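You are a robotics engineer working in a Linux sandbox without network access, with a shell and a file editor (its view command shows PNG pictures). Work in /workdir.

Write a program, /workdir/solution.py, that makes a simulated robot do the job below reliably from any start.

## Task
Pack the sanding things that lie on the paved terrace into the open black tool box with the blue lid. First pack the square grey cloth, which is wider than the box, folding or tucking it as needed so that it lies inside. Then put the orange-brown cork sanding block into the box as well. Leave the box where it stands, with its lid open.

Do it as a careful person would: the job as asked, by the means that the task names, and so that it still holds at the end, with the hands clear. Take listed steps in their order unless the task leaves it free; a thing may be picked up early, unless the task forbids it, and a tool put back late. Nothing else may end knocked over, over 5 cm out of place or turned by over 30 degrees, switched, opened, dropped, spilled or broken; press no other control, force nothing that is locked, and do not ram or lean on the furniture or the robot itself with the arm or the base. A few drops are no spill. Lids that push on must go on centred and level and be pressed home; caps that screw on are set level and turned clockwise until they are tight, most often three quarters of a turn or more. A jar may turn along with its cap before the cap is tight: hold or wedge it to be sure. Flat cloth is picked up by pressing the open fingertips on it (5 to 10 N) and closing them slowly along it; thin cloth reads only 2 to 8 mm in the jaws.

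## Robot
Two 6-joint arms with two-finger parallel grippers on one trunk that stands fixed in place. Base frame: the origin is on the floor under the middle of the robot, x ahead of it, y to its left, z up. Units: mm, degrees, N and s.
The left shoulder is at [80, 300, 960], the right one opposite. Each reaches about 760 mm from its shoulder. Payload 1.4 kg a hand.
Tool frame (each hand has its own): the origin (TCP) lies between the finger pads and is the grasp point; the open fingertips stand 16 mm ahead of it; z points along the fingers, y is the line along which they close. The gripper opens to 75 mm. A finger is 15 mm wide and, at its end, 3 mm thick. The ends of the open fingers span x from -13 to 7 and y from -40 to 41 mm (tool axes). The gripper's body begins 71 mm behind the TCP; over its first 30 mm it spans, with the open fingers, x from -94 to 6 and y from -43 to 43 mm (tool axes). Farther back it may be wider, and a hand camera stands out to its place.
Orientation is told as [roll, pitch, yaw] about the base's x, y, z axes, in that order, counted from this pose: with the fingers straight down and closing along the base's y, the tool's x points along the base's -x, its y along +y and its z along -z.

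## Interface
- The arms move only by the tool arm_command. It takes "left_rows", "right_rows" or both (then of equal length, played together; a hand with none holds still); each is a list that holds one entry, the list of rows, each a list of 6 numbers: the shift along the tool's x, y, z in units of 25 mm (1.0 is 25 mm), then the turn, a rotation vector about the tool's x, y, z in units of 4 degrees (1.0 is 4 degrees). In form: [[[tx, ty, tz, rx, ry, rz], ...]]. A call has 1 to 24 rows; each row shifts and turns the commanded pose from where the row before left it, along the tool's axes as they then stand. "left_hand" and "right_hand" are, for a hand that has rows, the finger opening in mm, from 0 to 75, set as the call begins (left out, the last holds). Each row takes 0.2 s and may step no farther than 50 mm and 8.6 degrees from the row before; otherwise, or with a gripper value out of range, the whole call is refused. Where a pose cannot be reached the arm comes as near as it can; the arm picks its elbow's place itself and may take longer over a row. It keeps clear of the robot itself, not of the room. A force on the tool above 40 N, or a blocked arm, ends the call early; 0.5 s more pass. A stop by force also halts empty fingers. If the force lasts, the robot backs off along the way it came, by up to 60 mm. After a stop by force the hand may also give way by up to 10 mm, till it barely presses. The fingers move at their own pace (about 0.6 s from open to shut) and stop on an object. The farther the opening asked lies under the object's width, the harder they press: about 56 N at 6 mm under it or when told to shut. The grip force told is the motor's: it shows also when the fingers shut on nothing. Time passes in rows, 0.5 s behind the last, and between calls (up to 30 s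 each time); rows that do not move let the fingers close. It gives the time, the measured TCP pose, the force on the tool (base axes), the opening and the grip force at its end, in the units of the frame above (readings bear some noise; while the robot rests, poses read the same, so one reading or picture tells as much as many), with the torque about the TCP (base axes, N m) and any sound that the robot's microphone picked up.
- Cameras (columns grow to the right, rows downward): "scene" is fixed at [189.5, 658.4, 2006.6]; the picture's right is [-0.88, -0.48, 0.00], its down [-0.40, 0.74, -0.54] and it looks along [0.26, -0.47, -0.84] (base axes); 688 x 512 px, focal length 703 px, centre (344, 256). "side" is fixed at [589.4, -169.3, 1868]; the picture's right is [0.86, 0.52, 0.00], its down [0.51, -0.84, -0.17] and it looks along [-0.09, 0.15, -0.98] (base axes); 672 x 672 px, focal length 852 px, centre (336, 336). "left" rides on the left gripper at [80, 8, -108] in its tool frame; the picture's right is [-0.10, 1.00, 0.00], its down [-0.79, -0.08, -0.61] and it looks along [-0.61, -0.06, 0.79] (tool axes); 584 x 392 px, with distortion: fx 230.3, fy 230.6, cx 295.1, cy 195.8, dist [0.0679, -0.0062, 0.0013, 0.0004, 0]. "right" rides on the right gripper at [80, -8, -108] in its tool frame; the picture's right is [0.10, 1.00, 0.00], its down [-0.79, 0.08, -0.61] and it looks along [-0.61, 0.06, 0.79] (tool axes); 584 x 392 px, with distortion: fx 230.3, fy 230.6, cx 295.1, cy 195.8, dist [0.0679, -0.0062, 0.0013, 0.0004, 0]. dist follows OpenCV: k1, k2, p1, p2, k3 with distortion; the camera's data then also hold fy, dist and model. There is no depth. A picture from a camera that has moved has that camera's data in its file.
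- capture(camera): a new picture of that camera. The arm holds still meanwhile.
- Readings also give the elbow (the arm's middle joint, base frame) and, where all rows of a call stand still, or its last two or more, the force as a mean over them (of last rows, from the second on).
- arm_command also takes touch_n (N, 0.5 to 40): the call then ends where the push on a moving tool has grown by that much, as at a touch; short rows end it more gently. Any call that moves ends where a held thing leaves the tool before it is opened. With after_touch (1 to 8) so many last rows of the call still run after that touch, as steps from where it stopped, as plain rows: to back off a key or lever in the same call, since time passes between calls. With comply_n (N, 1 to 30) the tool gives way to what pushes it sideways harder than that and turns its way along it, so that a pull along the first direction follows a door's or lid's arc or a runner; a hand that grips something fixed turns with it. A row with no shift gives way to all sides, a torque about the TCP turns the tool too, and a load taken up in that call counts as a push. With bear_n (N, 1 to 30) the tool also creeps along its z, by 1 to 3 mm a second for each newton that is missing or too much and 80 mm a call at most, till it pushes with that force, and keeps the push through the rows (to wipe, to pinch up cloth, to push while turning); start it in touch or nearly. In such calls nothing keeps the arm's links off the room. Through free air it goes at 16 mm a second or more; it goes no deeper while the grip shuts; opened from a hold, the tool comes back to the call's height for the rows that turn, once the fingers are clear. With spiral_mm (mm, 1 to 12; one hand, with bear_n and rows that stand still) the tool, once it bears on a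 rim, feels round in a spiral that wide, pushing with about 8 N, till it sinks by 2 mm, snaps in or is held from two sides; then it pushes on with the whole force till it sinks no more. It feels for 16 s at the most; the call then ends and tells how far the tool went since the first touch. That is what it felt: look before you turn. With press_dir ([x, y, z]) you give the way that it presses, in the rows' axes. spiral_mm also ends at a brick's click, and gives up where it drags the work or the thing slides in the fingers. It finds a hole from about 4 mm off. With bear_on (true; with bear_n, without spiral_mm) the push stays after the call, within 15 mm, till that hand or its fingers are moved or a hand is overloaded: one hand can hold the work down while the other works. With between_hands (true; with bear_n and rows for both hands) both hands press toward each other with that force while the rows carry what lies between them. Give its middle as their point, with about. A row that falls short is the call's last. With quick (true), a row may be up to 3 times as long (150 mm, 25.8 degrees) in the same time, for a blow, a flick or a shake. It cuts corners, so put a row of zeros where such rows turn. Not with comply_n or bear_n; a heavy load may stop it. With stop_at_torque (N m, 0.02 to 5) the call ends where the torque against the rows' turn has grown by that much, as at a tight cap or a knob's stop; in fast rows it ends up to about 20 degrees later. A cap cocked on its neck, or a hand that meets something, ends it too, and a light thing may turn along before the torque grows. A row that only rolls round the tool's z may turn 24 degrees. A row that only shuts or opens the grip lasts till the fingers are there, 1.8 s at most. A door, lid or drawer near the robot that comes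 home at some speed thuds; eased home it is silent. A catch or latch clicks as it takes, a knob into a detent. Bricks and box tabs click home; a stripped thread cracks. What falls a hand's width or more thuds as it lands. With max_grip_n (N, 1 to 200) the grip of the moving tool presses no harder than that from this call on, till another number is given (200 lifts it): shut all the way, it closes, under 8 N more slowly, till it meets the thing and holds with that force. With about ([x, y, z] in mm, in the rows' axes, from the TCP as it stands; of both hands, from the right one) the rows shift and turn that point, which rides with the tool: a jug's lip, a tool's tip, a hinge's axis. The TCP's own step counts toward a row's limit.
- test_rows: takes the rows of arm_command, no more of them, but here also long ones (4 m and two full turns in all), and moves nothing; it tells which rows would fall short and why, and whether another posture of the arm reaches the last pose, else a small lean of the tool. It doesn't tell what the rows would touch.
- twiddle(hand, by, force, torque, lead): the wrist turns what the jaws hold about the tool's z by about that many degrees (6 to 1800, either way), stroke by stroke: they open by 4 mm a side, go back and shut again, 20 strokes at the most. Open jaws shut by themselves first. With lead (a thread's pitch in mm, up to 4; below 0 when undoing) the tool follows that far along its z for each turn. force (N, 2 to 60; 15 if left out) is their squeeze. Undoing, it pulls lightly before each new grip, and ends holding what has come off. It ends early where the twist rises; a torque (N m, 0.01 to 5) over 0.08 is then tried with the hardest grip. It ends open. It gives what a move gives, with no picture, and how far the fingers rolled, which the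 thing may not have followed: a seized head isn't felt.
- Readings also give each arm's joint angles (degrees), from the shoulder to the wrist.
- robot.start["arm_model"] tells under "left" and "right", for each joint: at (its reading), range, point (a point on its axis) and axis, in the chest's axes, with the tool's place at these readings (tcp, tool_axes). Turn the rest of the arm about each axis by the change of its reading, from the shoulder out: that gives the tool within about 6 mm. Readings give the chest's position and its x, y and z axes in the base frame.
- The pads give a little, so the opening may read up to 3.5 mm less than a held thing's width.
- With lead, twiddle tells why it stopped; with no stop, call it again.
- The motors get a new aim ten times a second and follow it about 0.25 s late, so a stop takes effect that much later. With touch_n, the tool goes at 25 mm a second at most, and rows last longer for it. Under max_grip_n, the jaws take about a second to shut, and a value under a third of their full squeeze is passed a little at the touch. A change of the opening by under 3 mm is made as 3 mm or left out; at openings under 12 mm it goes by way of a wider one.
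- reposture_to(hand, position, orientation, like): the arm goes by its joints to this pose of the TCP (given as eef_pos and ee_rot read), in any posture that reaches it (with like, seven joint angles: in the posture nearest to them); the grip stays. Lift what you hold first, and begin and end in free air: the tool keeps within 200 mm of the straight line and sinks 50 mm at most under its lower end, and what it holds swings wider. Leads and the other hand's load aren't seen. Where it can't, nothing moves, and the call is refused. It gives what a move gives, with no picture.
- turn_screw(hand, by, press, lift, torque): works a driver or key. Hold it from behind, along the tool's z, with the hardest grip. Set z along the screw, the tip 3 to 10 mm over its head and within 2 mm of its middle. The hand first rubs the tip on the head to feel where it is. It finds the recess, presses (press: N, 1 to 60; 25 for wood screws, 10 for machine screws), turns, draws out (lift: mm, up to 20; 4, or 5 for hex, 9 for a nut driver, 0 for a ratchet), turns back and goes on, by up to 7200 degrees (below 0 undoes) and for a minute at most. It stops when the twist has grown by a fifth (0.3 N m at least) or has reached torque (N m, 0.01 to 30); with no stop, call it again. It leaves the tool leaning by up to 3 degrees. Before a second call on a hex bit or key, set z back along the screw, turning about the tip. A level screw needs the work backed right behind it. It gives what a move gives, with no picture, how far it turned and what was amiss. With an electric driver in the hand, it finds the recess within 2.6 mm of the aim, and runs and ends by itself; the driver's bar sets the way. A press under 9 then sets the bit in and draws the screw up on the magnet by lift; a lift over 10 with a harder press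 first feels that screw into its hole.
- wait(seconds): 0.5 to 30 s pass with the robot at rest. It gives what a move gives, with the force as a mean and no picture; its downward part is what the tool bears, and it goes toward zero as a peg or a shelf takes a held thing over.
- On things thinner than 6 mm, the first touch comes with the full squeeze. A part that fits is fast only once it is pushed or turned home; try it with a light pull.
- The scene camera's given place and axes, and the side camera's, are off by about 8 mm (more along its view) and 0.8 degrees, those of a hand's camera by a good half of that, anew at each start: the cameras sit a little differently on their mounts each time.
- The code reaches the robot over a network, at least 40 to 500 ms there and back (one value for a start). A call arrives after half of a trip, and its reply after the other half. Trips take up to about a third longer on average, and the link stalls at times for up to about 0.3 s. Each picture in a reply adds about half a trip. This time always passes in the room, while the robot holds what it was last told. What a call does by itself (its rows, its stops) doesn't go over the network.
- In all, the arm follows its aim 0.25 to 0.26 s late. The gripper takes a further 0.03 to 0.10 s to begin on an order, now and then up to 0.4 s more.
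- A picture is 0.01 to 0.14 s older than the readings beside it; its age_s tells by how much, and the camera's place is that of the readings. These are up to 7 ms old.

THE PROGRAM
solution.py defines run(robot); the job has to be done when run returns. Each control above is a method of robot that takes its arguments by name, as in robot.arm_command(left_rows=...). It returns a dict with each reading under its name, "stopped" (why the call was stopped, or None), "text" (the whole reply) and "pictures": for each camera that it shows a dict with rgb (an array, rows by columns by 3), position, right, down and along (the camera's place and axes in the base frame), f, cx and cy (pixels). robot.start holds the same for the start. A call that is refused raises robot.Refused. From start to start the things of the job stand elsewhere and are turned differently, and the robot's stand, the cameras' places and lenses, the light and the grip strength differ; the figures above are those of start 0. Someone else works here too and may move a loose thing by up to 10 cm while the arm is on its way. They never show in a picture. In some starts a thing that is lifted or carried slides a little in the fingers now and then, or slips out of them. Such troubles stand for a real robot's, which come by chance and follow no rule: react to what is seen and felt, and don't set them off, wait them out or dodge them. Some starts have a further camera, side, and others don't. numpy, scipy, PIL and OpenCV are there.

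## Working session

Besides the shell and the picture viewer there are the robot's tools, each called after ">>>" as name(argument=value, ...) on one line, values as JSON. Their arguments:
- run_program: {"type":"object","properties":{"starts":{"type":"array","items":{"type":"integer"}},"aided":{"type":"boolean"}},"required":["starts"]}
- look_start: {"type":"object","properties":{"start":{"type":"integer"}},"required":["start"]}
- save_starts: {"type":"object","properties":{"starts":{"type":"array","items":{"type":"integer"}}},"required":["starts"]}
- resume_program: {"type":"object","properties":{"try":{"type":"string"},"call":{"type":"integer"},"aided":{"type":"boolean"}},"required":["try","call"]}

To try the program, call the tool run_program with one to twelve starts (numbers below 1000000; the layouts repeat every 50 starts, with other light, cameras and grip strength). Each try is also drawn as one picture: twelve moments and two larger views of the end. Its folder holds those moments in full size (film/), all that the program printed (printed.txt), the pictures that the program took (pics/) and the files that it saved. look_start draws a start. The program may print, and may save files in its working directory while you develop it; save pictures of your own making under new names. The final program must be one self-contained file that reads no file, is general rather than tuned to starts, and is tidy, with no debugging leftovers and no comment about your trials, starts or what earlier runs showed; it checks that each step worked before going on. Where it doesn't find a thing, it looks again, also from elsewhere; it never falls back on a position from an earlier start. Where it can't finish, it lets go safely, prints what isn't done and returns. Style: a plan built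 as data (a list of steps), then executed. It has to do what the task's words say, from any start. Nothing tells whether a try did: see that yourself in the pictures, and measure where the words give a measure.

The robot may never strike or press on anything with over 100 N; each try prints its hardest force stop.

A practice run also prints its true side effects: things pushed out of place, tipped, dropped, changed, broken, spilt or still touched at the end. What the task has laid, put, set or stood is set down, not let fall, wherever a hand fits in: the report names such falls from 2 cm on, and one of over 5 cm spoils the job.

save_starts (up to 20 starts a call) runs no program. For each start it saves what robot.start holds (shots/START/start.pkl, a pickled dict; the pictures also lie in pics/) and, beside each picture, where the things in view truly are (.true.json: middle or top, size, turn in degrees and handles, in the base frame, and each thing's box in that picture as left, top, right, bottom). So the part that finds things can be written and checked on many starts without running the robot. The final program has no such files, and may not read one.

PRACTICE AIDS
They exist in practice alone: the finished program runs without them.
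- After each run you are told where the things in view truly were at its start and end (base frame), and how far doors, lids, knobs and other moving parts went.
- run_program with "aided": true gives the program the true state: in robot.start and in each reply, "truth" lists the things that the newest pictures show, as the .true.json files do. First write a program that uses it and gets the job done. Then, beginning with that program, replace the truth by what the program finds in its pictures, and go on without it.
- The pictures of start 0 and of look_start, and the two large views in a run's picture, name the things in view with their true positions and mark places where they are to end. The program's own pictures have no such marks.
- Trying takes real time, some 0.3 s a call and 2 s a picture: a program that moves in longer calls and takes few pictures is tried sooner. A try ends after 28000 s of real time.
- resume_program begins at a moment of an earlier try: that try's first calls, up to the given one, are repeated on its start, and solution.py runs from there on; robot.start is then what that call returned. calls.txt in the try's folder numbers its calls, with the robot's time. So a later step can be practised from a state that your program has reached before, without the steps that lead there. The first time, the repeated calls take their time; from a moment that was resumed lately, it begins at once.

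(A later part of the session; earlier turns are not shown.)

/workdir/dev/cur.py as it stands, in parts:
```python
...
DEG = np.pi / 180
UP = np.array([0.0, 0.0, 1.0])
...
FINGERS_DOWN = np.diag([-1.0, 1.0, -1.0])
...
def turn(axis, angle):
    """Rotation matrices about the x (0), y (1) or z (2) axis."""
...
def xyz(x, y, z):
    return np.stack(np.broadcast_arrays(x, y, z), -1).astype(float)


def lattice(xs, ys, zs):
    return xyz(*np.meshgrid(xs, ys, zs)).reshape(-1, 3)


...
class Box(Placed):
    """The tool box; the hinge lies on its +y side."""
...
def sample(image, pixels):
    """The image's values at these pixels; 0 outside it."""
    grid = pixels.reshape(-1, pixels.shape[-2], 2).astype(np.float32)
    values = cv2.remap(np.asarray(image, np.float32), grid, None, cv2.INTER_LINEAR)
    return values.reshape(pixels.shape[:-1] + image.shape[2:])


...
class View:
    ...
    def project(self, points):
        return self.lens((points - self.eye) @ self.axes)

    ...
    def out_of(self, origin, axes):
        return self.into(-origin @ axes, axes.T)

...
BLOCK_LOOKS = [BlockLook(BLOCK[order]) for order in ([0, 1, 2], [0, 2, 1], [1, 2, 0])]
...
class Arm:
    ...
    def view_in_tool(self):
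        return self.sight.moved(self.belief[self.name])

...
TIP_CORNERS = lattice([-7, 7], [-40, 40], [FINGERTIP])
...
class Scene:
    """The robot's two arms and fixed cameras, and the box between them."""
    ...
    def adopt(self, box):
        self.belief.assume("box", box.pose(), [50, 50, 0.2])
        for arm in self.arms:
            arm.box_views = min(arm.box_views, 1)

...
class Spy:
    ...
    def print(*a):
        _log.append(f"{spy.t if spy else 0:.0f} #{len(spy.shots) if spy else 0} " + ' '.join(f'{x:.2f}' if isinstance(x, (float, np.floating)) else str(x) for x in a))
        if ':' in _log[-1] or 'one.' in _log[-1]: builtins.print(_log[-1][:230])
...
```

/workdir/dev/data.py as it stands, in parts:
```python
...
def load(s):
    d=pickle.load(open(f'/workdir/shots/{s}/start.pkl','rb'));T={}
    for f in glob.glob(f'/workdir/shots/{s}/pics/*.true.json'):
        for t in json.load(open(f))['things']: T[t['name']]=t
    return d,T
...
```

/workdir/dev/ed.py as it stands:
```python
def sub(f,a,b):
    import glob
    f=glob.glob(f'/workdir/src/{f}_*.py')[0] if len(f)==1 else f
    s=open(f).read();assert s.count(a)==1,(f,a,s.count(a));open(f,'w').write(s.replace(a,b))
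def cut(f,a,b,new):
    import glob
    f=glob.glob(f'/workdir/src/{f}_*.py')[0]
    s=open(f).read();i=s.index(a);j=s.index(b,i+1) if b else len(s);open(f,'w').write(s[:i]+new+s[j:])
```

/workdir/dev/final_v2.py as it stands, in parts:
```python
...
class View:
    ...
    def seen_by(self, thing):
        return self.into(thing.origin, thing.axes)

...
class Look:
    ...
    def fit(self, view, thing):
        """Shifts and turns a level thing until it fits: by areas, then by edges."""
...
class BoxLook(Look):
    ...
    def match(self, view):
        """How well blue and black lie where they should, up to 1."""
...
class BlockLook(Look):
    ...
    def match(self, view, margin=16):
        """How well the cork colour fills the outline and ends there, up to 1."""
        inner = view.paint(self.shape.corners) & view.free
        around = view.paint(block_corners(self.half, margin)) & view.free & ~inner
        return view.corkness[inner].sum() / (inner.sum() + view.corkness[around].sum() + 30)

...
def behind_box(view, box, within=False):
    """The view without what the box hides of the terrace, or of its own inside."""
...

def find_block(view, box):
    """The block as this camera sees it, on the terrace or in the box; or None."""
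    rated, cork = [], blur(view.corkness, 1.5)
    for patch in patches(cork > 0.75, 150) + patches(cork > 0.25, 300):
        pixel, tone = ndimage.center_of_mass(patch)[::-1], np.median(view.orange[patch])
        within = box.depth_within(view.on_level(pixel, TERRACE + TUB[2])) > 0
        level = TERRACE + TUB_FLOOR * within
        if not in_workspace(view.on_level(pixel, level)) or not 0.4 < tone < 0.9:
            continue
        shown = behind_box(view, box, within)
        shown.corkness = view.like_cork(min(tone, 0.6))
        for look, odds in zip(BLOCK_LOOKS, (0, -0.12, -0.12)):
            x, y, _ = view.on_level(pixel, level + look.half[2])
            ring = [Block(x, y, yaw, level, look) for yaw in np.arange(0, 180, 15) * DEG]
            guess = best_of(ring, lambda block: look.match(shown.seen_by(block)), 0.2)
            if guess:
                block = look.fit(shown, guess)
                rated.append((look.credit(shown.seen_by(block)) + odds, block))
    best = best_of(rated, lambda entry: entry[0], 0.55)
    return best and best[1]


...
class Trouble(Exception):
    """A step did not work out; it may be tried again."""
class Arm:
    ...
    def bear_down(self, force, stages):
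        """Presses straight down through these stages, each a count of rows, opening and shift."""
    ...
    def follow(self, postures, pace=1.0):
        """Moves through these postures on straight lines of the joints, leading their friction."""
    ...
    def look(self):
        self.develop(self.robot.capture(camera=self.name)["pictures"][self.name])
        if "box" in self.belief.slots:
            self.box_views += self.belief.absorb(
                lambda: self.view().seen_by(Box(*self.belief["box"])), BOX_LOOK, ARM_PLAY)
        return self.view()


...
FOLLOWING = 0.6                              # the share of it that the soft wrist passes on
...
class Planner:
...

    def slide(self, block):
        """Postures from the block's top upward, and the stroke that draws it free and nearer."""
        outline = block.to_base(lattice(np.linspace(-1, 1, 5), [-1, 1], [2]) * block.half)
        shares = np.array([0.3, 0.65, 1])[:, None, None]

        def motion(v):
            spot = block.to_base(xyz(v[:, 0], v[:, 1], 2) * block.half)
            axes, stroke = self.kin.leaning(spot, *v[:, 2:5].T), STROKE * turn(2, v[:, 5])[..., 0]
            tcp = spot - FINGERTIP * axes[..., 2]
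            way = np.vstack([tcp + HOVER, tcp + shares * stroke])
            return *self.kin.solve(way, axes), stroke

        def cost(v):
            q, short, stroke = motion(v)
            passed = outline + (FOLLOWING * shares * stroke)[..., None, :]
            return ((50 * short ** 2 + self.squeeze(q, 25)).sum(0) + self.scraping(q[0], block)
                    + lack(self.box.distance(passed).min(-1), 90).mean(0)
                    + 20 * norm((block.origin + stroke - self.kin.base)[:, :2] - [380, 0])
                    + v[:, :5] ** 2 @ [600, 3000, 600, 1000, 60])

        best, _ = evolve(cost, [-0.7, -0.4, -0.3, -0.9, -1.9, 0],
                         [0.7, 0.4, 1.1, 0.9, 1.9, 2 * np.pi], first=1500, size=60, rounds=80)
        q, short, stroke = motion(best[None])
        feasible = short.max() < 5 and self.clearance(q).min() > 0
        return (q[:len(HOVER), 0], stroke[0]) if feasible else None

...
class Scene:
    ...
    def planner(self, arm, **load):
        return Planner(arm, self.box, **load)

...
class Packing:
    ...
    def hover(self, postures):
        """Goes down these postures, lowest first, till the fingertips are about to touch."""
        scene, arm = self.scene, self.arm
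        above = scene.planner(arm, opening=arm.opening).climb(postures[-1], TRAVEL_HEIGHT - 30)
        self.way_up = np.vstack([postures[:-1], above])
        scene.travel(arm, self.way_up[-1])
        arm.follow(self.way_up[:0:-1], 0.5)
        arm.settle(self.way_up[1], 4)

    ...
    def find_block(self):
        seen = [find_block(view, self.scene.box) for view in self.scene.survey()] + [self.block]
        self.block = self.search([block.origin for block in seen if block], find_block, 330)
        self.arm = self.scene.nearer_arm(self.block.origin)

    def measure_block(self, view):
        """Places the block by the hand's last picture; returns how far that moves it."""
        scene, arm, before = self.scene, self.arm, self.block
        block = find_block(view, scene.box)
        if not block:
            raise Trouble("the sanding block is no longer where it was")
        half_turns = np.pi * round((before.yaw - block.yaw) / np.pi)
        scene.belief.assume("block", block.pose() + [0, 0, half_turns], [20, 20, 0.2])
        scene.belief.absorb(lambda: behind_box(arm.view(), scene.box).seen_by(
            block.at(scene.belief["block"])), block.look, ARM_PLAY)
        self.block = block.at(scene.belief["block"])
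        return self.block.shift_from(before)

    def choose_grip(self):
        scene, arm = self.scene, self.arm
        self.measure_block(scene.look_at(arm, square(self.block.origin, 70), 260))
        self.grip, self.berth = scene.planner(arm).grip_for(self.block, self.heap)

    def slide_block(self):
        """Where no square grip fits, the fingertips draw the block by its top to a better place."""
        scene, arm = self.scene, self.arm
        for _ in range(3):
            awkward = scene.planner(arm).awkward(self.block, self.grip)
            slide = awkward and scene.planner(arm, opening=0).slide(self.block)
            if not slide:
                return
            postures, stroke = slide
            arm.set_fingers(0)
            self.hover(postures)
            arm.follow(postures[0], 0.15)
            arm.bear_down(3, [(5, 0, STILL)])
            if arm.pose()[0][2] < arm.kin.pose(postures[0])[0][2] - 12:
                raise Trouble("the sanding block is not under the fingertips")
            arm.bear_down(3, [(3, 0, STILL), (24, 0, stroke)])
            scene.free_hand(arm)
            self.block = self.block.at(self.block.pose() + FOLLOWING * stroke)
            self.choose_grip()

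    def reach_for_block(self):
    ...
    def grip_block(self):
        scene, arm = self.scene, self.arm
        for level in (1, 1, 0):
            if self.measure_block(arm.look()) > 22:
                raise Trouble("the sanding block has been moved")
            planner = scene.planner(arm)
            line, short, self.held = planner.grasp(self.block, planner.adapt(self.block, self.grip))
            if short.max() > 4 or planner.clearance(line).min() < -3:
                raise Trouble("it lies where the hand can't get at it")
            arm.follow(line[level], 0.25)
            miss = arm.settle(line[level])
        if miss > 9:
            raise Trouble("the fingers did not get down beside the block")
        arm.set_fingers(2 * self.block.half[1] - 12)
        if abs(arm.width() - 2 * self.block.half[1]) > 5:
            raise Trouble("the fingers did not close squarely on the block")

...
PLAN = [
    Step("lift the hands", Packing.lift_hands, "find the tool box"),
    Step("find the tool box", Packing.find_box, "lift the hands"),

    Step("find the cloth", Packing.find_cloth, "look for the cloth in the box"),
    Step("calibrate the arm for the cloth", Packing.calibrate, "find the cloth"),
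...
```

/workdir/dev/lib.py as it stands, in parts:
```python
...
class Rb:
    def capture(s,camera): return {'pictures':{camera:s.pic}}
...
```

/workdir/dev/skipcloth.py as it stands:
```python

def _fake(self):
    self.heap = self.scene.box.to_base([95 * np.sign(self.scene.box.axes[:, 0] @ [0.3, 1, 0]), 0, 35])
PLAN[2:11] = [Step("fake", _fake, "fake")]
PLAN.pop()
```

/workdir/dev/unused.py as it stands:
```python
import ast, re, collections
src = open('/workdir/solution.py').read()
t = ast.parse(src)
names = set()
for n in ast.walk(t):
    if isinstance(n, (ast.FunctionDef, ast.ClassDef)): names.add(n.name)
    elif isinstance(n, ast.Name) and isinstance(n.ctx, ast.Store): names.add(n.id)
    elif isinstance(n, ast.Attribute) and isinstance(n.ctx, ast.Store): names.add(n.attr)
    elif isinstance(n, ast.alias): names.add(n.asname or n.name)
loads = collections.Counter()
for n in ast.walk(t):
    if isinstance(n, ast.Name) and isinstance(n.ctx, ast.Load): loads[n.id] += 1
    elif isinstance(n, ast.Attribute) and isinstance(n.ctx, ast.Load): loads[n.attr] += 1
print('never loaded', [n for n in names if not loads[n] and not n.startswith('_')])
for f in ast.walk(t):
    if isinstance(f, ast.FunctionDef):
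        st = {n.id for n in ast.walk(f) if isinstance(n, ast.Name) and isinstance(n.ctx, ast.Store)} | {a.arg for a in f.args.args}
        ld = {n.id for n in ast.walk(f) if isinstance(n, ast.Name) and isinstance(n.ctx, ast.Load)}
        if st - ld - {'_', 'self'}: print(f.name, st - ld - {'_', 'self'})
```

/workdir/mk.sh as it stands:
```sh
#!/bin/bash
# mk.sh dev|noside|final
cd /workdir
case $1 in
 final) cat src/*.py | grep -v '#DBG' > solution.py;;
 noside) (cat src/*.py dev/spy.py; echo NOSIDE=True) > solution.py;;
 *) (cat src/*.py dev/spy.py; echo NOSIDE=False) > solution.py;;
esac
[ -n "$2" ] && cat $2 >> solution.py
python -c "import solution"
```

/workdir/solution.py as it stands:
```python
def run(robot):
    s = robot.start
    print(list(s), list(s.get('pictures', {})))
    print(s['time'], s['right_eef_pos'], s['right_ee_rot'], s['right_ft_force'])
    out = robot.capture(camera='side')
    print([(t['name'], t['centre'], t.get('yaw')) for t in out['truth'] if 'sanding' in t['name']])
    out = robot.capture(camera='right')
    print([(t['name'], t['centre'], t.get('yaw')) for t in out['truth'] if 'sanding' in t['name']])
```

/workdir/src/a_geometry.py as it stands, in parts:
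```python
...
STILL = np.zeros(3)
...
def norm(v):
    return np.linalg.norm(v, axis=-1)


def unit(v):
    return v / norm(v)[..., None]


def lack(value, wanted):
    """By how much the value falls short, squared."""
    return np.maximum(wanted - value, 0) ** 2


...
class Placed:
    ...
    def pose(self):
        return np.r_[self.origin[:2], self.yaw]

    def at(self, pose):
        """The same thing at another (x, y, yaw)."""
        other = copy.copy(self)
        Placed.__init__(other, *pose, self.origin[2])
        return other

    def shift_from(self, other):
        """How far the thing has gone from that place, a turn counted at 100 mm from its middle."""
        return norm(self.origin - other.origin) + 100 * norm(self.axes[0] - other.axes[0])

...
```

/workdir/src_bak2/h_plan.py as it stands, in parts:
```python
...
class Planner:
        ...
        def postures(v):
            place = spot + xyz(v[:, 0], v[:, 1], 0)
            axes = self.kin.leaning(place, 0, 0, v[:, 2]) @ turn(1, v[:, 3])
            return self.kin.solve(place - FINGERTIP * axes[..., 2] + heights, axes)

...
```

```bash
cd /workdir && cp dev/final_v2.py solution.py && rm -rf src_bak6 && cp -r src src_bak6 && grep -n "def lack" -A3 src/a_geometry.py && grep -n "def shift_from" -A5 src/a_geometry.py && python - <<'E'
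import sys; sys.path.insert(0, 'dev')
from ed import *
sub('d', '''def find_block(view, box):
    """The block as this camera sees it, on the terrace or in the box; or None."""
    rated, cork''', '''def find_block(view, box, known=None):
    """The block as this camera sees it, on the terrace or in the box; or None.

    Where it is known to lie, a part of it in the picture is enough.
    """
    if known:
        shown = behind_box(view, box)
        block = known.look.fit(shown, known)
        print('  track', known.look.match(shown.seen_by(block)))  #DBG
        if known.look.match(shown.seen_by(block)) > 0.7:
            return block
    rated, cork''')
sub('j', '''    def measure_block(self, view):
        """Places the block by the hand's last picture; returns how far that moves it."""
        scene, arm, before = self.scene, self.arm, self.block
        block = find_block(view, scene.box)
''', '''    def measure_block(self, view, known=None):
        """Places the block by the hand's last picture."""
        scene, arm, before = self.scene, self.arm, self.block
        block = find_block(view, scene.box, known)
''')
sub('j', '''        return self.block.shift_from(before)
''', '''
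    def confirm_block(self):
        """Looks from close by whether the block still lies where the hand is headed."""
        before = self.block
        self.measure_block(self.arm.look(), before)
        if self.block.shift_from(before) > 22:
            raise Trouble("the sanding block has been moved")
''')
sub('j', '''            if self.measure_block(arm.look()) > 22:
                raise Trouble("the sanding block has been moved")
''', '''            self.confirm_block()
''')
sub('j', '''        scene, arm = self.scene, self.arm
        for _ in range(3):
            awkward = scene.planner(arm).awkward(self.block, self.grip)
            slide = awkward and scene.planner(arm, opening=0).slide(self.block)
''', '''        scene, arm, snags = self.scene, self.arm, []
        for _ in range(5):
            before = self.block
            awkward = scene.planner(arm).awkward(before, self.grip)
            slide = awkward and scene.planner(arm, opening=0).slide(before, snags)
''')
sub('j', '''            self.hover(postures)
            arm.follow(postures[0], 0.15)
            arm.bear_down(3, [(5, 0, STILL)])
''', '''            self.hover(postures)
            self.confirm_block()
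            arm.follow(postures[0], 0.15)
            arm.bear_down(3, [(10, 0, STILL)])
''')
sub('j', '''            self.block = self.block.at(self.block.pose() + FOLLOWING * stroke)
            self.choose_grip()
''', '''            self.block = before.at(before.pose() + FOLLOWING * stroke)
            self.choose_grip()
            snagged = (self.block.origin - before.origin) @ unit(stroke) < 25
            snags = [*snags, stroke] if snagged else []
''')
sub('h', '''    def slide(self, block):
        """Postures from the block's top upward, and the stroke that draws it free and nearer."""
''', '''    def slide(self, block, snags):
        """Postures from the block's top upward, and the stroke that draws it free and nearer.

        The stroke keeps away from the snags, the strokes that the block did not follow.
        """
''')
sub('h', '''                    + v[:, :5] ** 2 @ [600, 3000, 600, 1000, 60])
''', '''                    + 3 * sum(lack(norm(stroke - snag), 70) for snag in snags)
                    + v[:, :5] ** 2 @ [600, 3000, 600, 1000, 60])
''')
E
cat > dev/resume.py <<'E'

_spied = run
def run(robot):
    if not robot.start['pictures']:
        for c in ('left', 'right', 'scene', 'side'):
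            try: robot.start['pictures'][c] = robot.capture(camera=c)['pictures'][c]
            except robot.Refused: pass
    else:
        for c in ('left', 'right', 'scene', 'side'):
            try: robot.start['pictures'][c] = robot.capture(camera=c)['pictures'][c]
            except robot.Refused: pass
    _spied(robot)
del PLAN[2:9]; del PLAN[0]
E
./mk.sh dev dev/resume.py
```

```text
64:def lack(value, wanted):
65-    """By how much the value falls short, squared."""
66-    return np.maximum(wanted - value, 0) ** 2
67-
144:    def shift_from(self, other):
145-        """How far the thing has gone from that place, a turn counted at 100 mm from its middle."""
146-        return norm(self.origin - other.origin) + 100 * norm(self.axes[0] - other.axes[0])
147-
148-    def to_base(self, points):
149-        return np.asarray(points) @ self.axes.T + self.origin
```

>>> resume_program(try="034_start274", call=79, aided=true)

```text
start 274: the program ran to its end; ended at 512 s after 111 calls; force stops 0; side effects: none; picture: runs/037_start274/film.png
truly, at the start (base frame, mm): rag middle [559.0, 389.0, 803.0], its own corners [[697.0, 524.0, 803.0], [433.0, 528.0, 804.0], [426.0, 261.0, 803.0], [690.0, 258.0, 804.0]], 100% lying open; tool box middle [542.0, 29.0, 861.0], turned 100.0 degrees; sanding block middle [595.0, -263.0, 815.0], turned -60.0 degrees; tool box lid middle [370.0, -1.0, 1017.0], turned to 105.0 degrees (shut 0.0, open 105.0); started screw middle [720.0, -353.0, 845.0], turned -90.0 degrees; brown screw box left flap middle [748.0, 414.0, 910.0], turned to 6.0 degrees (shut 0.0, open 110.0); short batten middle [763.0, -353.0, 827.0], turned 0.0 degrees; pointed picket middle [719.0, -516.0, 809.0], turned -90.0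 degrees; brown screw box lock tab middle [803.0, 363.0, 912.0], turned to 22.0 degrees (shut -89.0, open 110.0); brown screw box middle [813.0, 392.0, 854.0], turned -18.0 degrees
truly, at the end (base frame, mm): rag middle [545.0, 100.0, 826.0], its own corners [[610.0, 96.0, 806.0], [569.0, 106.0, 807.0], [467.0, 127.0, 809.0], [470.0, 76.0, 807.0]], 26% lying open; tool box middle [542.0, 29.0, 861.0], turned 100.0 degrees; sanding block middle [550.0, -80.0, 819.0], turned 101.0 degrees
truly, parts that move: tool box lid turns from 0 (shut) to 105 (open) degrees: 105 at the start, 105 to 105 on the way, 105 at the end; brown screw box left flap turns from 0 (shut) to 110 (open) degrees: 6 at the start, 6 to 6 on the way, 6 at the end; brown screw box lock tab turns from -89 (shut) to 110 (open) degrees: 22 at the start, 22 to 22 on the way, 22 at the end
510 #29 Done: the cloth and the sanding block lie in the tool box.
```

```bash
cd /workdir && grep -v "settle\|look" runs/037_start274/log.txt | cut -c1-150
```

```text
0 #0       TRUE rag [545. 100. 826.   0.] 864.00
0 #0       TRUE tool box [542.  29. 861. 100.] 
0 #0       TRUE sanding block [ 670. -254.  815.  -48.] 
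0 #2 box anew [540.6  28.9   1.7]
230 #5 rim 0.00
230 #5 in box [68. -8. 35.] 0.74
274 #12 block [ 672.3 -259.2  132.8] [ 1.4  5.3  1.8 -0.4  0.3  0.3]
274 #12 choice [180.  -41.2   8.5 -44.4 -11.5] [-118.6   -0.1  180.    11.1   30.2]
274 #12 slide [  4.3   0.3  35.4   0.   -0.1 220.7] 4322.53
300 #13   track 0.91
300 #13 block [ 676.6 -255.2  130.9] [-0.4  2.2  1.1 -0.2 -0.   0.4]
305 #13       TRUE sanding block [ 674. -253.  815.  -48.] 
305 #13    bear [ 664.2 -256.6  848. ] 0.00 [2.6, 0.2, 4.7] None
308 #13       TRUE sanding block [ 676. -253.  815.  -48.] 
308 #13    bear [ 666.8 -257.2  848.6] 0.00 [7.4, 0.9, 2.8] None
314 #13       TRUE sanding block [ 666. -269.  815.  -47.] 
314 #13    bear [ 610.5 -307.3  816.1] 0.00 [5.2, 2.1, 3.0] None
323 #14 block [ 669.5 -271.5  132.8] [ 0.2  2.4  0.5 -0.2  0.1  0.2]
323 #14 choice [180.  -41.2  13.1 -43.8 -11.5] [-108.3    6.7  179.9   10.2   35. ]
323 #14 slide [  4.1   0.3  34.6  -0.    5.8 183.3] 4671.48
348 #15   track 0.88
348 #15 block [ 673.  -270.6  133. ] [ 1.   0.9  0.9 -0.2 -0.  -0.3]
353 #15       TRUE sanding block [ 671. -269.  815.  -47.] 
353 #15    bear [ 662.8 -268.6  849.2] 0.00 [8.6, 1.1, 4.0] None
356 #15       TRUE sanding block [ 673. -269.  815.  -47.] 
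356 #15    bear [ 665.  -267.8  849.4] 0.00 [6.5, 1.1, 2.0] None
361 #15       TRUE sanding block [ 647. -270.  815.  -46.] 
361 #15    bear [ 598.5 -272.3  845.7] 0.00 [5.1, 1.2, 5.2] None
370 #16 block [ 651.4 -274.7  135.1] [ 0.7  1.7  0.4 -0.1  0.1  0.1]
370 #16 choice [180.  -41.2   8.7 -38.8  -8.9] [-106.8   17.5  180.     7.5   40.1]
370 #16 slide [  4.    0.3  30.8   0.    0.8 259.6] 4590.07
394 #17   track 0.89
394 #17 block [ 653.  -269.9  134.3] [ 0.1  0.8  0.5 -0.1 -0.1 -0. ]
399 #17    bear [ 643.4 -272.7  849.4] 0.00 [5.2, -0.3, 6.0] None
400 #17       TRUE sanding block [ 649. -270.  815.  -46.] 
402 #17    bear [ 644.3 -273.3  849.7] 0.00 [2.0, 0.0, 3.4] None
407 #17       TRUE sanding block [ 623. -317.  815.  -16.] 
407 #17    bear [ 631.9 -370.7  841.3] 0.00 [-1.4, 0.7, 1.5] None
416 #18 block [ 628.  -318.5  164.4] [ 1.2  0.2  0.4 -0.   0.1 -0.1]
416 #18 choice [180.  -37.3   9.  -32.8  -2.5] [-101.3   14.1  180.     8.5   46.1]
416 #18 plan [180.  -37.3   9.  -32.8  -2.5] [68.9 71.2]
435 #19   track 0.90
435 #19 block [ 628.9 -320.4  164.1] [ 1.2  0.1  0.8 -0.   0.  -0. ]
440 #19   tcp [-30.9   1.6  59.7] 0.57
440 #20   track 0.93
440 #20 block [ 631.  -321.3  164.3] [ 1.   0.   0.6 -0.  -0.1 -0. ]
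443 #20   tcp [-31.8   1.2  58.4] 1.21
443 #21   track 0.93
443 #21 block [ 630.6 -321.1  164.3] [ 0.4  0.   0.3 -0.  -0.  -0. ]
449 #21   tcp [-36.9   0.4  25.3] 2.65
450 #21   grip 61.60
454 #21       TRUE sanding block [ 637. -324.  988.  -14.] 
454 #24   hold 0.91 0.93 [ 0.2  0.  -3.4] [ 0.  -2.4  0. ]
454 #24   berth [-105.    22.3  180.     6.2   48. ] [ 6.4 14.8 21.9 34.4]
464 #24       TRUE sanding block [ 569. -164. 1010.   64.] 
467 #24       TRUE sanding block [ 540. -102. 1003.  100.] 
467 #25   hold 0.94 0.95 [-0.5  0.   0.9] [ 0.   0.3 -0. ]
467 #25   berth [-104.1   14.4  180.     8.4   47.6] [ 6.3 14.8 22.2 34.4]
473 #25       TRUE sanding block [ 543. -102. 1005.  102.] 
476 #25       TRUE sanding block [ 536. -102.  902.   92.] 
482 #25       TRUE sanding block [545. -93. 859. 107.] 
482 #25   down [-0.5 -1.8  0.6] [-7.6, 0.8, -0.3]
484 #25    bear [537.8 -70.  895.1] 61.60 [-0.2, -1.0, 2.9] None
485 #26   gap 1.51 0.00 39.80 
487 #26       TRUE sanding block [550. -80. 819. 101.] 
510 #29 rim 0.00
510 #29 in box [ 68. -12.  35.] 0.81
510 #29 Done: the cloth and the sanding block lie in the tool box.
510 #29 end
```

>>> resume_program(try="034_start274", call=160, aided=true)

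```text
start 274: the program ran to its end; ended at 619 s after 66 calls; force stops 0; side effects: none; picture: runs/038_start274/film.png
truly, at the start (base frame, mm): rag middle [559.0, 389.0, 803.0], its own corners [[697.0, 524.0, 803.0], [433.0, 528.0, 804.0], [426.0, 261.0, 803.0], [690.0, 258.0, 804.0]], 100% lying open; tool box middle [542.0, 29.0, 861.0], turned 100.0 degrees; sanding block middle [595.0, -263.0, 815.0], turned -60.0 degrees; tool box lid middle [370.0, -1.0, 1017.0], turned to 105.0 degrees (shut 0.0, open 105.0); started screw middle [720.0, -353.0, 845.0], turned -90.0 degrees; brown screw box left flap middle [748.0, 414.0, 910.0], turned to 6.0 degrees (shut 0.0, open 110.0); short batten middle [763.0, -353.0, 827.0], turned 0.0 degrees; pointed picket middle [719.0, -516.0, 809.0], turned -90.0 degrees; brown screw box lock tab middle [803.0, 363.0, 912.0], turned to 22.0 degrees (shut -89.0, open 110.0); brown screw box middle [813.0, 392.0, 854.0], turned -18.0 degrees
truly, at the end (base frame, mm): rag middle [545.0, 100.0, 826.0], its own corners [[610.0, 96.0, 806.0], [569.0, 106.0, 807.0], [467.0, 127.0, 809.0], [470.0, 76.0, 807.0]], 26% lying open; tool box middle [542.0, 29.0, 861.0], turned 100.0 degrees; sanding block middle [564.0, -69.0, 819.0], turned 104.0 degrees
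truly, parts that move: tool box lid turns from 0 (shut) to 105 (open) degrees: 105 at the start, 105 to 105 on the way, 105 at the end; brown screw box left flap turns from 0 (shut) to 110 (open) degrees: 6 at the start, 6 to 6 on the way, 6 at the end; brown screw box lock tab turns from -89 (shut) to 110 (open) degrees: 22 at the start, 22 to 22 on the way, 22 at the end; brown screw box lid turns from 0 (shut) to 170 (open) degrees: 177.2 at the start, 177.2 to 177.2 on the way, 177.2 at the end; brown screw box right flap turns from 0 (shut) to 110 (open) degrees: 14 at the start, 14 to 14 on the way, 14 at the end; tape hook slides from 0 (shut) to 56 (open) mm: 56 at the start, 56 to 56 on the way, 56 at the end
618 #22 Done: the cloth and the sanding block lie in the tool box.
```

```bash
cd /workdir && grep "track\|plan\|slide\|gap" runs/038_start274/log.txt | cut -c1-150; python - <<'E'
import sys; sys.path.insert(0, 'dev')
from ed import *
sub('j', "@ unit(stroke) < 25", "@ unit(stroke) < 15")
E
./mk.sh dev dev/skipcloth.py; grep -l " slide " runs/0[0-3]*/log.txt | sed 's/.*start\([0-9]*\).*/\1/' | awk '{print $1%50}' | sort -n | uniq -c | tr '\n' ';'
```

```text
519 #11 plan [180.  -34.8   8.5 -29.3  -1.7] [61.4 63.3]
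538 #12   track 0.91
543 #13   track 0.84
545 #14   track 0.81
592 #19   gap -0.03 0.00 43.39 
      5 5;      2 8;      5 24;      1 25;      3 32;      1 33;      3 36;
```

>>> run_program(starts=[1005,1008,1024,1032,1036,1074,1033,1025], aided=true)

```text
start 1005: the program ran to its end; ended at 205 s after 79 calls; force stops 0; side effects: none; picture: runs/039_start1005/film.png
truly, at the start (base frame, mm): rag middle [559.0, 339.0, 803.0], its own corners [[697.0, 474.0, 803.0], [433.0, 478.0, 804.0], [426.0, 211.0, 803.0], [690.0, 208.0, 804.0]], 100% lying open; tool box middle [505.0, -42.0, 861.0], turned -99.0 degrees; sanding block middle [624.0, -333.0, 815.0], turned 81.0 degrees; started screw middle [720.0, -403.0, 845.0], turned -90.0 degrees; brown screw box left flap middle [748.0, 364.0, 910.0], turned to 6.0 degrees (shut 0.0, open 110.0); short batten middle [763.0, -403.0, 827.0], turned 0.0 degrees; tool box lid middle [678.0, -69.0, 1017.0], turned to 105.0 degrees (shut 0.0, open 105.0); brown screw box lock tab middle [803.0, 313.0, 912.0], turned to 22.0 degrees (shut -89.0, open 110.0); pointed picket middle [719.0, -566.0, 809.0], turned -90.0 degrees; brown screw box middle [813.0, 342.0, 854.0], turned -18.0 degrees; started screw middle [808.0, -403.0, 845.0], turned -90.0 degrees; wood chip middle [719.0, 567.0, 801.0], turned 25.0 degrees
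truly, at the end (base frame, mm): rag middle [559.0, 339.0, 803.0], its own corners [[697.0, 474.0, 803.0], [433.0, 478.0, 804.0], [426.0, 211.0, 803.0], [690.0, 208.0, 804.0]], 100% lying open; tool box middle [505.0, -42.0, 861.0], turned -99.0 degrees; sanding block middle [493.0, -94.0, 819.0], turned 81.0 degrees
truly, parts that move: brown screw box left flap turns from 0 (shut) to 110 (open) degrees: 6 at the start, 6 to 6 on the way, 6 at the end; tool box lid turns from 0 (shut) to 105 (open) degrees: 105 at the start, 105 to 105 on the way, 105 at the end; brown screw box lock tab turns from -89 (shut) to 110 (open) degrees: 22 at the start, 22 to 22 on the way, 22 at the end
204 #23 Done: the cloth and the sanding block lie in the tool box.

start 1008: the program ran to its end; ended at 164 s after 64 calls; force stops 0; side effects: none; picture: runs/039_start1008/film.png
truly, at the start (base frame, mm): rag middle [609.0, 439.0, 803.0], its own corners [[747.0, 574.0, 803.0], [483.0, 578.0, 804.0], [476.0, 311.0, 803.0], [740.0, 308.0, 804.0]], 100% lying open; tool box middle [571.0, 44.0, 861.0], turned 85.0 degrees; sanding block middle [549.0, -260.0, 815.0], turned -51.0 degrees; tool box lid middle [397.0, 59.0, 1017.0], turned to 105.0 degrees (shut 0.0, open 105.0); started screw middle [770.0, -303.0, 845.0], turned -90.0 degrees; pointed picket middle [769.0, -466.0, 809.0], turned -90.0 degrees; short batten middle [813.0, -303.0, 827.0], turned 0.0 degrees
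truly, at the end (base frame, mm): rag middle [609.0, 439.0, 803.0], its own corners [[747.0, 574.0, 803.0], [483.0, 578.0, 804.0], [476.0, 311.0, 803.0], [740.0, 308.0, 804.0]], 100% lying open; tool box middle [571.0, 44.0, 861.0], turned 85.0 degrees; sanding block middle [580.0, -72.0, 819.0], turned 85.0 degrees
truly, parts that move: tool box lid turns from 0 (shut) to 105 (open) degrees: 105 at the start, 105 to 105 on the way, 105 at the end
164 #21 Done: the cloth and the sanding block lie in the tool box.

start 1024: the program ran to its end; ended at 243 s after 83 calls; force stops 0; side effects: none; picture: runs/039_start1024/film.png
truly, at the start (base frame, mm): rag middle [559.0, 389.0, 803.0], its own corners [[697.0, 524.0, 803.0], [433.0, 528.0, 804.0], [426.0, 261.0, 803.0], [690.0, 258.0, 804.0]], 100% lying open; tool box middle [542.0, 29.0, 861.0], turned 100.0 degrees; sanding block middle [595.0, -263.0, 815.0], turned -60.0 degrees; tool box lid middle [370.0, -1.0, 1017.0], turned to 105.0 degrees (shut 0.0, open 105.0); started screw middle [720.0, -353.0, 845.0], turned -90.0 degrees; brown screw box left flap middle [748.0, 414.0, 910.0], turned to 6.0 degrees (shut 0.0, open 110.0); short batten middle [763.0, -353.0, 827.0], turned 0.0 degrees; pointed picket middle [719.0, -516.0, 809.0], turned -90.0 degrees; brown screw box lock tab middle [803.0, 363.0, 912.0], turned to 22.0 degrees (shut -89.0, open 110.0); started screw middle [808.0, -353.0, 845.0], turned -90.0 degrees; brown screw box middle [813.0, 392.0, 854.0], turned -18.0 degrees; wood chip middle [827.0, 303.0, 801.0], turned -40.0 degrees
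truly, at the end (base frame, mm): rag middle [559.0, 389.0, 803.0], its own corners [[697.0, 524.0, 803.0], [433.0, 528.0, 804.0], [426.0, 261.0, 803.0], [690.0, 258.0, 804.0]], 100% lying open; tool box middle [542.0, 29.0, 861.0], turned 100.0 degrees; sanding block middle [588.0, -67.0, 859.0], turned -172.0 degrees
truly, parts that move: tool box lid turns from 0 (shut) to 105 (open) degrees: 105 at the start, 105 to 105 on the way, 105 at the end; brown screw box left flap turns from 0 (shut) to 110 (open) degrees: 6 at the start, 6 to 6 on the way, 6 at the end; brown screw box lock tab turns from -89 (shut) to 110 (open) degrees: 22 at the start, 22 to 22 on the way, 22 at the end
241 #23 Done: the cloth and the sanding block lie in the tool box.

start 1032: the program ran to its end; ended at 213 s after 84 calls; force stops 0; side effects: none; picture: runs/039_start1032/film.png
truly, at the start (base frame, mm): rag middle [559.0, 389.0, 803.0], its own corners [[697.0, 524.0, 803.0], [433.0, 528.0, 804.0], [426.0, 261.0, 803.0], [690.0, 258.0, 804.0]], 100% lying open; tool box middle [570.0, 20.0, 861.0], turned -90.0 degrees; sanding block middle [573.0, -245.0, 815.0], turned -4.0 degrees; started screw middle [720.0, -353.0, 845.0], turned -90.0 degrees; wood chip middle [728.0, 254.0, 801.0], turned 10.0 degrees; brown screw box left flap middle [748.0, 414.0, 910.0], turned to 6.0 degrees (shut 0.0, open 110.0); short batten middle [763.0, -353.0, 827.0], turned 0.0 degrees; pointed picket middle [719.0, -516.0, 809.0], turned -90.0 degrees; brown screw box lock tab middle [803.0, 363.0, 912.0], turned to 22.0 degrees (shut -89.0, open 110.0); brown screw box middle [813.0, 392.0, 854.0], turned -18.0 degrees; wood chip middle [827.0, 303.0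, 801.0], turned -40.0 degrees
truly, at the end (base frame, mm): rag middle [559.0, 389.0, 803.0], its own corners [[697.0, 524.0, 803.0], [433.0, 528.0, 804.0], [426.0, 261.0, 803.0], [690.0, 258.0, 804.0]], 100% lying open; tool box middle [570.0, 20.0, 861.0], turned -90.0 degrees; sanding block middle [582.0, -37.0, 819.0], turned -88.0 degrees
truly, parts that move: brown screw box left flap turns from 0 (shut) to 110 (open) degrees: 6 at the start, 6 to 6 on the way, 6 at the end; brown screw box lock tab turns from -89 (shut) to 110 (open) degrees: 22 at the start, 22 to 22 on the way, 22 at the end; tool box lid turns from 0 (shut) to 105 (open) degrees: 105 at the start, 105 to 105 on the way, 105 at the end
62 #9 Could not slide the block into easy reach: the sanding block has been moved
212 #26 Done: the cloth and the sanding block lie in the tool box.

start 1036: the program ran to its end; ended at 223 s after 83 calls; force stops 0; side effects: none; picture: runs/039_start1036/film.png
truly, at the start (base frame, mm): rag middle [559.0, 389.0, 803.0], its own corners [[697.0, 524.0, 803.0], [433.0, 528.0, 804.0], [426.0, 261.0, 803.0], [690.0, 258.0, 804.0]], 100% lying open; tool box middle [570.0, 20.0, 861.0], turned -90.0 degrees; sanding block middle [565.0, -245.0, 815.0], turned -172.0 degrees; started screw middle [720.0, -353.0, 845.0], turned -90.0 degrees; brown screw box left flap middle [748.0, 414.0, 910.0], turned to 6.0 degrees (shut 0.0, open 110.0); short batten middle [763.0, -353.0, 827.0], turned 0.0 degrees; pointed picket middle [719.0, -516.0, 809.0], turned -90.0 degrees; started screw middle [808.0, -353.0, 845.0], turned -90.0 degrees; brown screw box middle [813.0, 392.0, 854.0], turned -18.0 degrees; wood chip middle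 [827.0, 303.0, 801.0], turned -40.0 degrees
truly, at the end (base frame, mm): rag middle [559.0, 389.0, 803.0], its own corners [[697.0, 524.0, 803.0], [433.0, 528.0, 804.0], [426.0, 261.0, 803.0], [690.0, 258.0, 804.0]], 100% lying open; tool box middle [570.0, 20.0, 861.0], turned -90.0 degrees; sanding block middle [580.0, -24.0, 819.0], turned 86.0 degrees
truly, parts that move: brown screw box left flap turns from 0 (shut) to 110 (open) degrees: 6 at the start, 6 to 6 on the way, 6 at the end; tool box lid turns from 0 (shut) to 105 (open) degrees: 105 at the start, 105 to 105 on the way, 105 at the end
68 #9 Could not slide the block into easy reach: the sanding block is no longer where it was
222 #26 Done: the cloth and the sanding block lie in the tool box.

start 1074: the program ran to its end; ended at 221 s after 83 calls; force stops 0; side effects: none; picture: runs/039_start1074/film.png
truly, at the start (base frame, mm): rag middle [559.0, 389.0, 803.0], its own corners [[697.0, 524.0, 803.0], [433.0, 528.0, 804.0], [426.0, 261.0, 803.0], [690.0, 258.0, 804.0]], 100% lying open; tool box middle [542.0, 29.0, 861.0], turned 100.0 degrees; sanding block middle [595.0, -263.0, 815.0], turned -60.0 degrees; tool box lid middle [370.0, -1.0, 1017.0], turned to 105.0 degrees (shut 0.0, open 105.0); started screw middle [720.0, -353.0, 845.0], turned -90.0 degrees; brown screw box left flap middle [748.0, 414.0, 910.0], turned to 6.0 degrees (shut 0.0, open 110.0); short batten middle [763.0, -353.0, 827.0], turned 0.0 degrees; pointed picket middle [719.0, -516.0, 809.0], turned -90.0 degrees; brown screw box lock tab middle [803.0, 363.0, 912.0], turned to 22.0 degrees (shut -89.0, open 110.0); started screw middle [808.0, -353.0, 845.0], turned -90.0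 degrees; brown screw box middle [813.0, 392.0, 854.0], turned -18.0 degrees; wood chip middle [827.0, 303.0, 801.0], turned -40.0 degrees
truly, at the end (base frame, mm): rag middle [559.0, 389.0, 803.0], its own corners [[697.0, 524.0, 803.0], [433.0, 528.0, 804.0], [426.0, 261.0, 803.0], [690.0, 258.0, 804.0]], 100% lying open; tool box middle [542.0, 29.0, 861.0], turned 100.0 degrees; sanding block middle [578.0, -68.0, 859.0], turned -170.0 degrees
truly, parts that move: tool box lid turns from 0 (shut) to 105 (open) degrees: 105 at the start, 105 to 105 on the way, 105 at the end; brown screw box left flap turns from 0 (shut) to 110 (open) degrees: 6 at the start, 6 to 6 on the way, 6 at the end; brown screw box lock tab turns from -89 (shut) to 110 (open) degrees: 22 at the start, 22 to 22 on the way, 22 at the end
74 #9 Could not slide the block into easy reach: the sanding block has been moved
220 #26 Done: the cloth and the sanding block lie in the tool box.

start 1033: the program ran to its end; ended at 122 s after 54 calls; force stops 0; side effects: none; picture: runs/039_start1033/film.png
truly, at the start (base frame, mm): rag middle [609.0, 389.0, 803.0], its own corners [[747.0, 524.0, 803.0], [483.0, 528.0, 804.0], [476.0, 261.0, 803.0], [740.0, 258.0, 804.0]], 100% lying open; tool box middle [607.0, 37.0, 861.0], turned 83.0 degrees; sanding block middle [632.0, -278.0, 815.0], turned -137.0 degrees; tool box lid middle [434.0, 57.0, 1017.0], turned to 105.0 degrees (shut 0.0, open 105.0); started screw middle [770.0, -353.0, 845.0], turned -90.0 degrees; short batten middle [813.0, -353.0, 827.0], turned 0.0 degrees; pointed picket middle [769.0, -516.0, 809.0], turned -90.0 degrees
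truly, at the end (base frame, mm): rag middle [609.0, 389.0, 803.0], its own corners [[747.0, 524.0, 803.0], [483.0, 528.0, 804.0], [476.0, 261.0, 803.0], [740.0, 258.0, 804.0]], 100% lying open; tool box middle [607.0, 37.0, 861.0], turned 83.0 degrees; sanding block middle [622.0, -85.0, 819.0], turned -95.0 degrees
truly, parts that move: tool box lid turns from 0 (shut) to 105 (open) degrees: 105 at the start, 105 to 105 on the way, 105 at the end
122 #19 Done: the cloth and the sanding block lie in the tool box.

start 1025: the program ran to its end; ended at 177 s after 68 calls; force stops 0; side effects: none; picture: runs/039_start1025/film.png
truly, at the start (base frame, mm): rag middle [609.0, 389.0, 803.0], its own corners [[747.0, 524.0, 803.0], [483.0, 528.0, 804.0], [476.0, 261.0, 803.0], [740.0, 258.0, 804.0]], 100% lying open; tool box middle [606.0, -54.0, 861.0], turned -92.0 degrees; sanding block middle [574.0, -355.0, 815.0], turned 109.0 degrees; started screw middle [770.0, -353.0, 845.0], turned -90.0 degrees; brown screw box left flap middle [798.0, 414.0, 910.0], turned to 6.0 degrees (shut 0.0, open 110.0); short batten middle [813.0, -353.0, 827.0], turned 0.0 degrees; pointed picket middle [769.0, -516.0, 809.0], turned -90.0 degrees
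truly, at the end (base frame, mm): rag middle [609.0, 389.0, 803.0], its own corners [[747.0, 524.0, 803.0], [483.0, 528.0, 804.0], [476.0, 261.0, 803.0], [740.0, 258.0, 804.0]], 100% lying open; tool box middle [606.0, -54.0, 861.0], turned -92.0 degrees; sanding block middle [612.0, -112.0, 819.0], turned 86.0 degrees
truly, parts that move: brown screw box left flap turns from 0 (shut) to 110 (open) degrees: 6 at the start, 6 to 6 on the way, 6 at the end; tool box lid turns from 0 (shut) to 105 (open) degrees: 105 at the start, 105 to 105 on the way, 105 at the end
69 #10 Could not slide the block into easy reach: the sanding block has been moved
176 #25 Done: the cloth and the sanding block lie in the tool box.
```

```bash
cd /workdir && cp dev/final_v2.py solution.py; for s in 1032 1036 1074 1025; do echo == $s; grep -B7 "Could not" runs/039_start$s/log.txt | grep "TRUE\|track\|block \|Could" | cut -c1-120; done; echo; grep -h "track" runs/039_*/log.txt | awk '{print $4}' | sort -n | tr '\n' ' '; echo; grep -h " gap" runs/039_*/log.txt
```

```text
== 1032
60 #8       TRUE sanding block [ 507. -231.  815.   -4.] 
62 #9   track 0.96
62 #9 block [ 506.7 -231.8   -3.3] [-1.5 -2.2  3.3 -0.   0.1  1.4]
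62 #9 Could not slide the block into easy reach: the sanding block has been moved
== 1036
42 #8 block [ 566.3 -241.2    7.4] [ 0.1  1.2  0.6 -0.1  0.  -0.2]
67 #8       TRUE sanding block [ 490. -251.  815. -172.] 
68 #9   track 0.68
68 #9 Could not slide the block into easy reach: the sanding block is no longer where it was
== 1074
73 #8       TRUE sanding block [ 529. -271.  815.  -50.] 
74 #8       TRUE sanding block [ 507. -274.  815.  -45.] 
74 #9   track 0.95
74 #9 block [ 502.9 -271.6  134.5] [ 0.1  0.1 -0.  -0.   0.   0.1]
74 #9 Could not slide the block into easy reach: the sanding block has been moved
== 1025
45 #9 block [ 574.5 -357.3  110. ] [-0.2  1.7  1.9 -0.1  0.   0.1]
69 #9       TRUE sanding block [ 484. -347.  815.  124.] 
69 #10   track 0.91
69 #10 block [ 482.1 -346.6  125. ] [-0.   0.  -0.  -0.   0.  -0.1]
69 #10 Could not slide the block into easy reach: the sanding block has been moved

0.68 0.87 0.90 0.90 0.90 0.90 0.90 0.91 0.91 0.91 0.92 0.93 0.93 0.93 0.93 0.93 0.93 0.93 0.93 0.93 0.94 0.94 0.94 0.95 0.95 0.95 0.96 0.96 0.96 0.96 0.96 0.97 0.97 0.97 0.97 0.97 
186 #20   gap -0.12 7.90 0.53 
147 #18   gap 0.30 0.00 13.17 
217 #20   gap 3.33 0.00 8.37 
145 #22   gap 0.63 9.94 4.45 
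183 #23   gap 1.39 12.20 5.29 
104 #16   gap 2.58 0.00 13.43 
192 #23   gap -1.37 15.87 4.51 
197 #23   gap 3.53 0.00 7.43 
```

```bash
cd /workdir && ./mk.sh && cp solution.py dev/cur.py && cp dev/final_v2.py solution.py && cat dev/t_moved.py && cat > dev/t_vis.py <<'E'
import sys, pickle; sys.path[:0] = ['/workdir/dev']
import cur; from cur import *
cur.print = lambda *a: None
class R: start = pickle.load(open('/workdir/shots/24/start.pkl', 'rb'))
sc = Scene(R); sc.adopt(Box(542, 29, 100 * DEG)); arm = sc.arms[1]; look = BLOCK_LOOKS[0]
sight = arm.view_in_tool()
top = lattice(np.linspace(-55, 55, 23), np.linspace(-31, 31, 13), [30])
for pitch in np.linspace(-1.05, 0.8, 9):
    row = []
    for along in (-0.75, -0.4, 0, 0.4, 0.75):
        axes = turn(2, np.pi) @ turn(1, pitch) @ FINGERS_DOWN
        lowest = (axes[2] @ TIP_CORNERS.T).min()
        tcp = xyz(along * 55, 0, 8 - lowest) + 32 * unit(UP - 0.5 * axes[:, 2])
        v = sight.out_of(tcp, axes)
        row.append(f"{sample(v.free, v.project(top)).mean():.2f}")
    print(round(pitch / DEG), row)
E
python dev/t_vis.py
```

```text
from lib import *
import solution,builtins
solution.print=lambda *a:None
rng=np.random.default_rng(int(sys.argv[1]));out=[]
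for s in ALL:
    d,T=load(s);b=T['tool box'];box=Box(*b['centre'][:2],b['yaw']*DEG);r=Rb();r.start=d;R=Arm(r,'right',Belief());k=T['sanding block'];P=Planner(R,box);P0=Planner(R,box,opening=0)
    for i in range(3):
        a=rng.uniform(0,2*np.pi);blk=Block(*(k['centre'][:2]+rng.uniform(60,100)*np.array([np.cos(a),np.sin(a)])),(k['yaw']+rng.normal(0,5))*DEG,800,BLOCK_LOOKS[0])
        pts=blk.to_base(lattice(np.linspace(-55,55,12),[-31,0,31],[15]));gap=box.wall_distance(pts).min()+4
        if gap<0 or box.depth_within(pts).max()>4: continue
        p0=blk.pose();n=0;nf=False
        while True:
            g=evolve_each(lambda v:P.rate_grips(blk,v)[1],[([w,-.75,6,-.85,-.2],[w,.75,14,.6,.2]) for w in(0,np.pi)],first=500,size=40,rounds=40)
            if n==3 or not P.awkward(blk,g): break
            sl=P0.slide(blk)
            if not sl: nf=True;break
            blk=blk.at(blk.pose()+.55*sl[1]);n+=1
        line,sh,_=P.grasp(blk,g);out.append((s,i,gap,P.clearance(line).min(),sh.max(),n,nf))
        if n>1 or nf: builtins.print(s,p0/[1,1,DEG],blk.pose()/[1,1,DEG],'gap %.0f clear %.0f short %.0f lean %.0f'%(gap,P.clearance(line).min(),sh.max(),g[-1]/DEG),n,nf,flush=True)
o=np.array(out);builtins.print(len(o),np.bincount(o[:,5].astype(int)),o[:,6].sum(),((o[:,3]<-3)|(o[:,4]>4)).sum())
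-60 ['1.00', '1.00', '1.00', '1.00', '1.00']
-47 ['1.00', '1.00', '1.00', '1.00', '1.00']
-34 ['0.89', '1.00', '1.00', '1.00', '1.00']
-20 ['0.85', '1.00', '1.00', '1.00', '1.00']
-7 ['0.85', '1.00', '1.00', '1.00', '1.00']
6 ['0.88', '1.00', '1.00', '1.00', '1.00']
19 ['0.96', '1.00', '1.00', '1.00', '0.96']
33 ['1.00', '1.00', '1.00', '1.00', '0.83']
46 ['1.00', '1.00', '1.00', '0.91', '0.74']
```

```bash
cd /workdir && sed -i 's/+ 32 \* unit(UP - 0.5 \* axes\[:, 2\])/+ 32 * unit(UP - 0.5 * axes[:, 2]) + 50 * UP/' dev/t_vis.py && python dev/t_vis.py
```

```text
-60 ['0.57', '0.74', '0.93', '1.00', '1.00']
-47 ['0.57', '0.74', '0.93', '1.00', '1.00']
-34 ['0.62', '0.78', '0.98', '1.00', '1.00']
-20 ['0.70', '0.86', '1.00', '1.00', '1.00']
-7 ['0.80', '0.97', '1.00', '1.00', '1.00']
6 ['0.94', '1.00', '1.00', '1.00', '1.00']
19 ['1.00', '1.00', '1.00', '1.00', '1.00']
33 ['1.00', '1.00', '1.00', '1.00', '1.00']
46 ['1.00', '1.00', '1.00', '1.00', '0.83']
```

```bash
cd /workdir && ./mk.sh final && awk 'length>100' solution.py; python dev/unused.py; cp solution.py dev/final_v3.py; diff dev/final_v2.py solution.py; grep -n "print(\|open(\|DBG\|truth" solution.py; wc -l solution.py
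```

```text
never loaded ['run']
first_guess {'view', 'cover'}
681,682c681,690
< def find_block(view, box):
<     """The block as this camera sees it, on the terrace or in the box; or None."""
---
> def find_block(view, box, known=None):
>     """The block as this camera sees it, on the terrace or in the box; or None.
> 
>     Where it is known to lie, a part of it in the picture is enough.
>     """
>     if known:
>         shown = behind_box(view, box)
>         block = known.look.fit(shown, known)
>         if known.look.match(shown.seen_by(block)) > 0.7:
>             return block
1254,1255c1262,1266
<     def slide(self, block):
<         """Postures from the block's top upward, and the stroke that draws it free and nearer."""
---
>     def slide(self, block, snags):
>         """Postures from the block's top upward, and the stroke that draws it free and nearer.
> 
>         The stroke keeps away from the snags, the strokes that the block did not follow.
>         """
1271a1283
>                     + 3 * sum(lack(norm(stroke - snag), 70) for snag in snags)
1526,1527c1538,1539
<     def measure_block(self, view):
<         """Places the block by the hand's last picture; returns how far that moves it."""
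---
>     def measure_block(self, view, known=None):
>         """Places the block by the hand's last picture."""
1529c1541
<         block = find_block(view, scene.box)
---
>         block = find_block(view, scene.box, known)
1537c1549,1555
<         return self.block.shift_from(before)
---
> 
>     def confirm_block(self):
>         """Looks from close by whether the block still lies where the hand is headed."""
>         before = self.block
>         self.measure_block(self.arm.look(), before)
>         if self.block.shift_from(before) > 22:
>             raise Trouble("the sanding block has been moved")
1546,1549c1564,1568
<         scene, arm = self.scene, self.arm
<         for _ in range(3):
<             awkward = scene.planner(arm).awkward(self.block, self.grip)
<             slide = awkward and scene.planner(arm, opening=0).slide(self.block)
---
>         scene, arm, snags = self.scene, self.arm, []
>         for _ in range(5):
>             before = self.block
>             awkward = scene.planner(arm).awkward(before, self.grip)
>             slide = awkward and scene.planner(arm, opening=0).slide(before, snags)
1554a1574
>             self.confirm_block()
1556c1576
<             arm.bear_down(3, [(5, 0, STILL)])
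---
>             arm.bear_down(3, [(10, 0, STILL)])
1561c1581
<             self.block = self.block.at(self.block.pose() + FOLLOWING * stroke)
---
>             self.block = before.at(before.pose() + FOLLOWING * stroke)
1562a1583,1584
>             snagged = (self.block.origin - before.origin) @ unit(stroke) < 15
>             snags = [*snags, stroke] if snagged else []
1575,1576c1597
<             if self.measure_block(arm.look()) > 22:
<                 raise Trouble("the sanding block has been moved")
---
>             self.confirm_block()
1711:        print(f"Could not {step.what}: {trouble}")
1727:            print("Not done:", "; ".join(names[index:]))
1730:    print("Done: the cloth and the sanding block lie in the tool box.")
1730 solution.py
```

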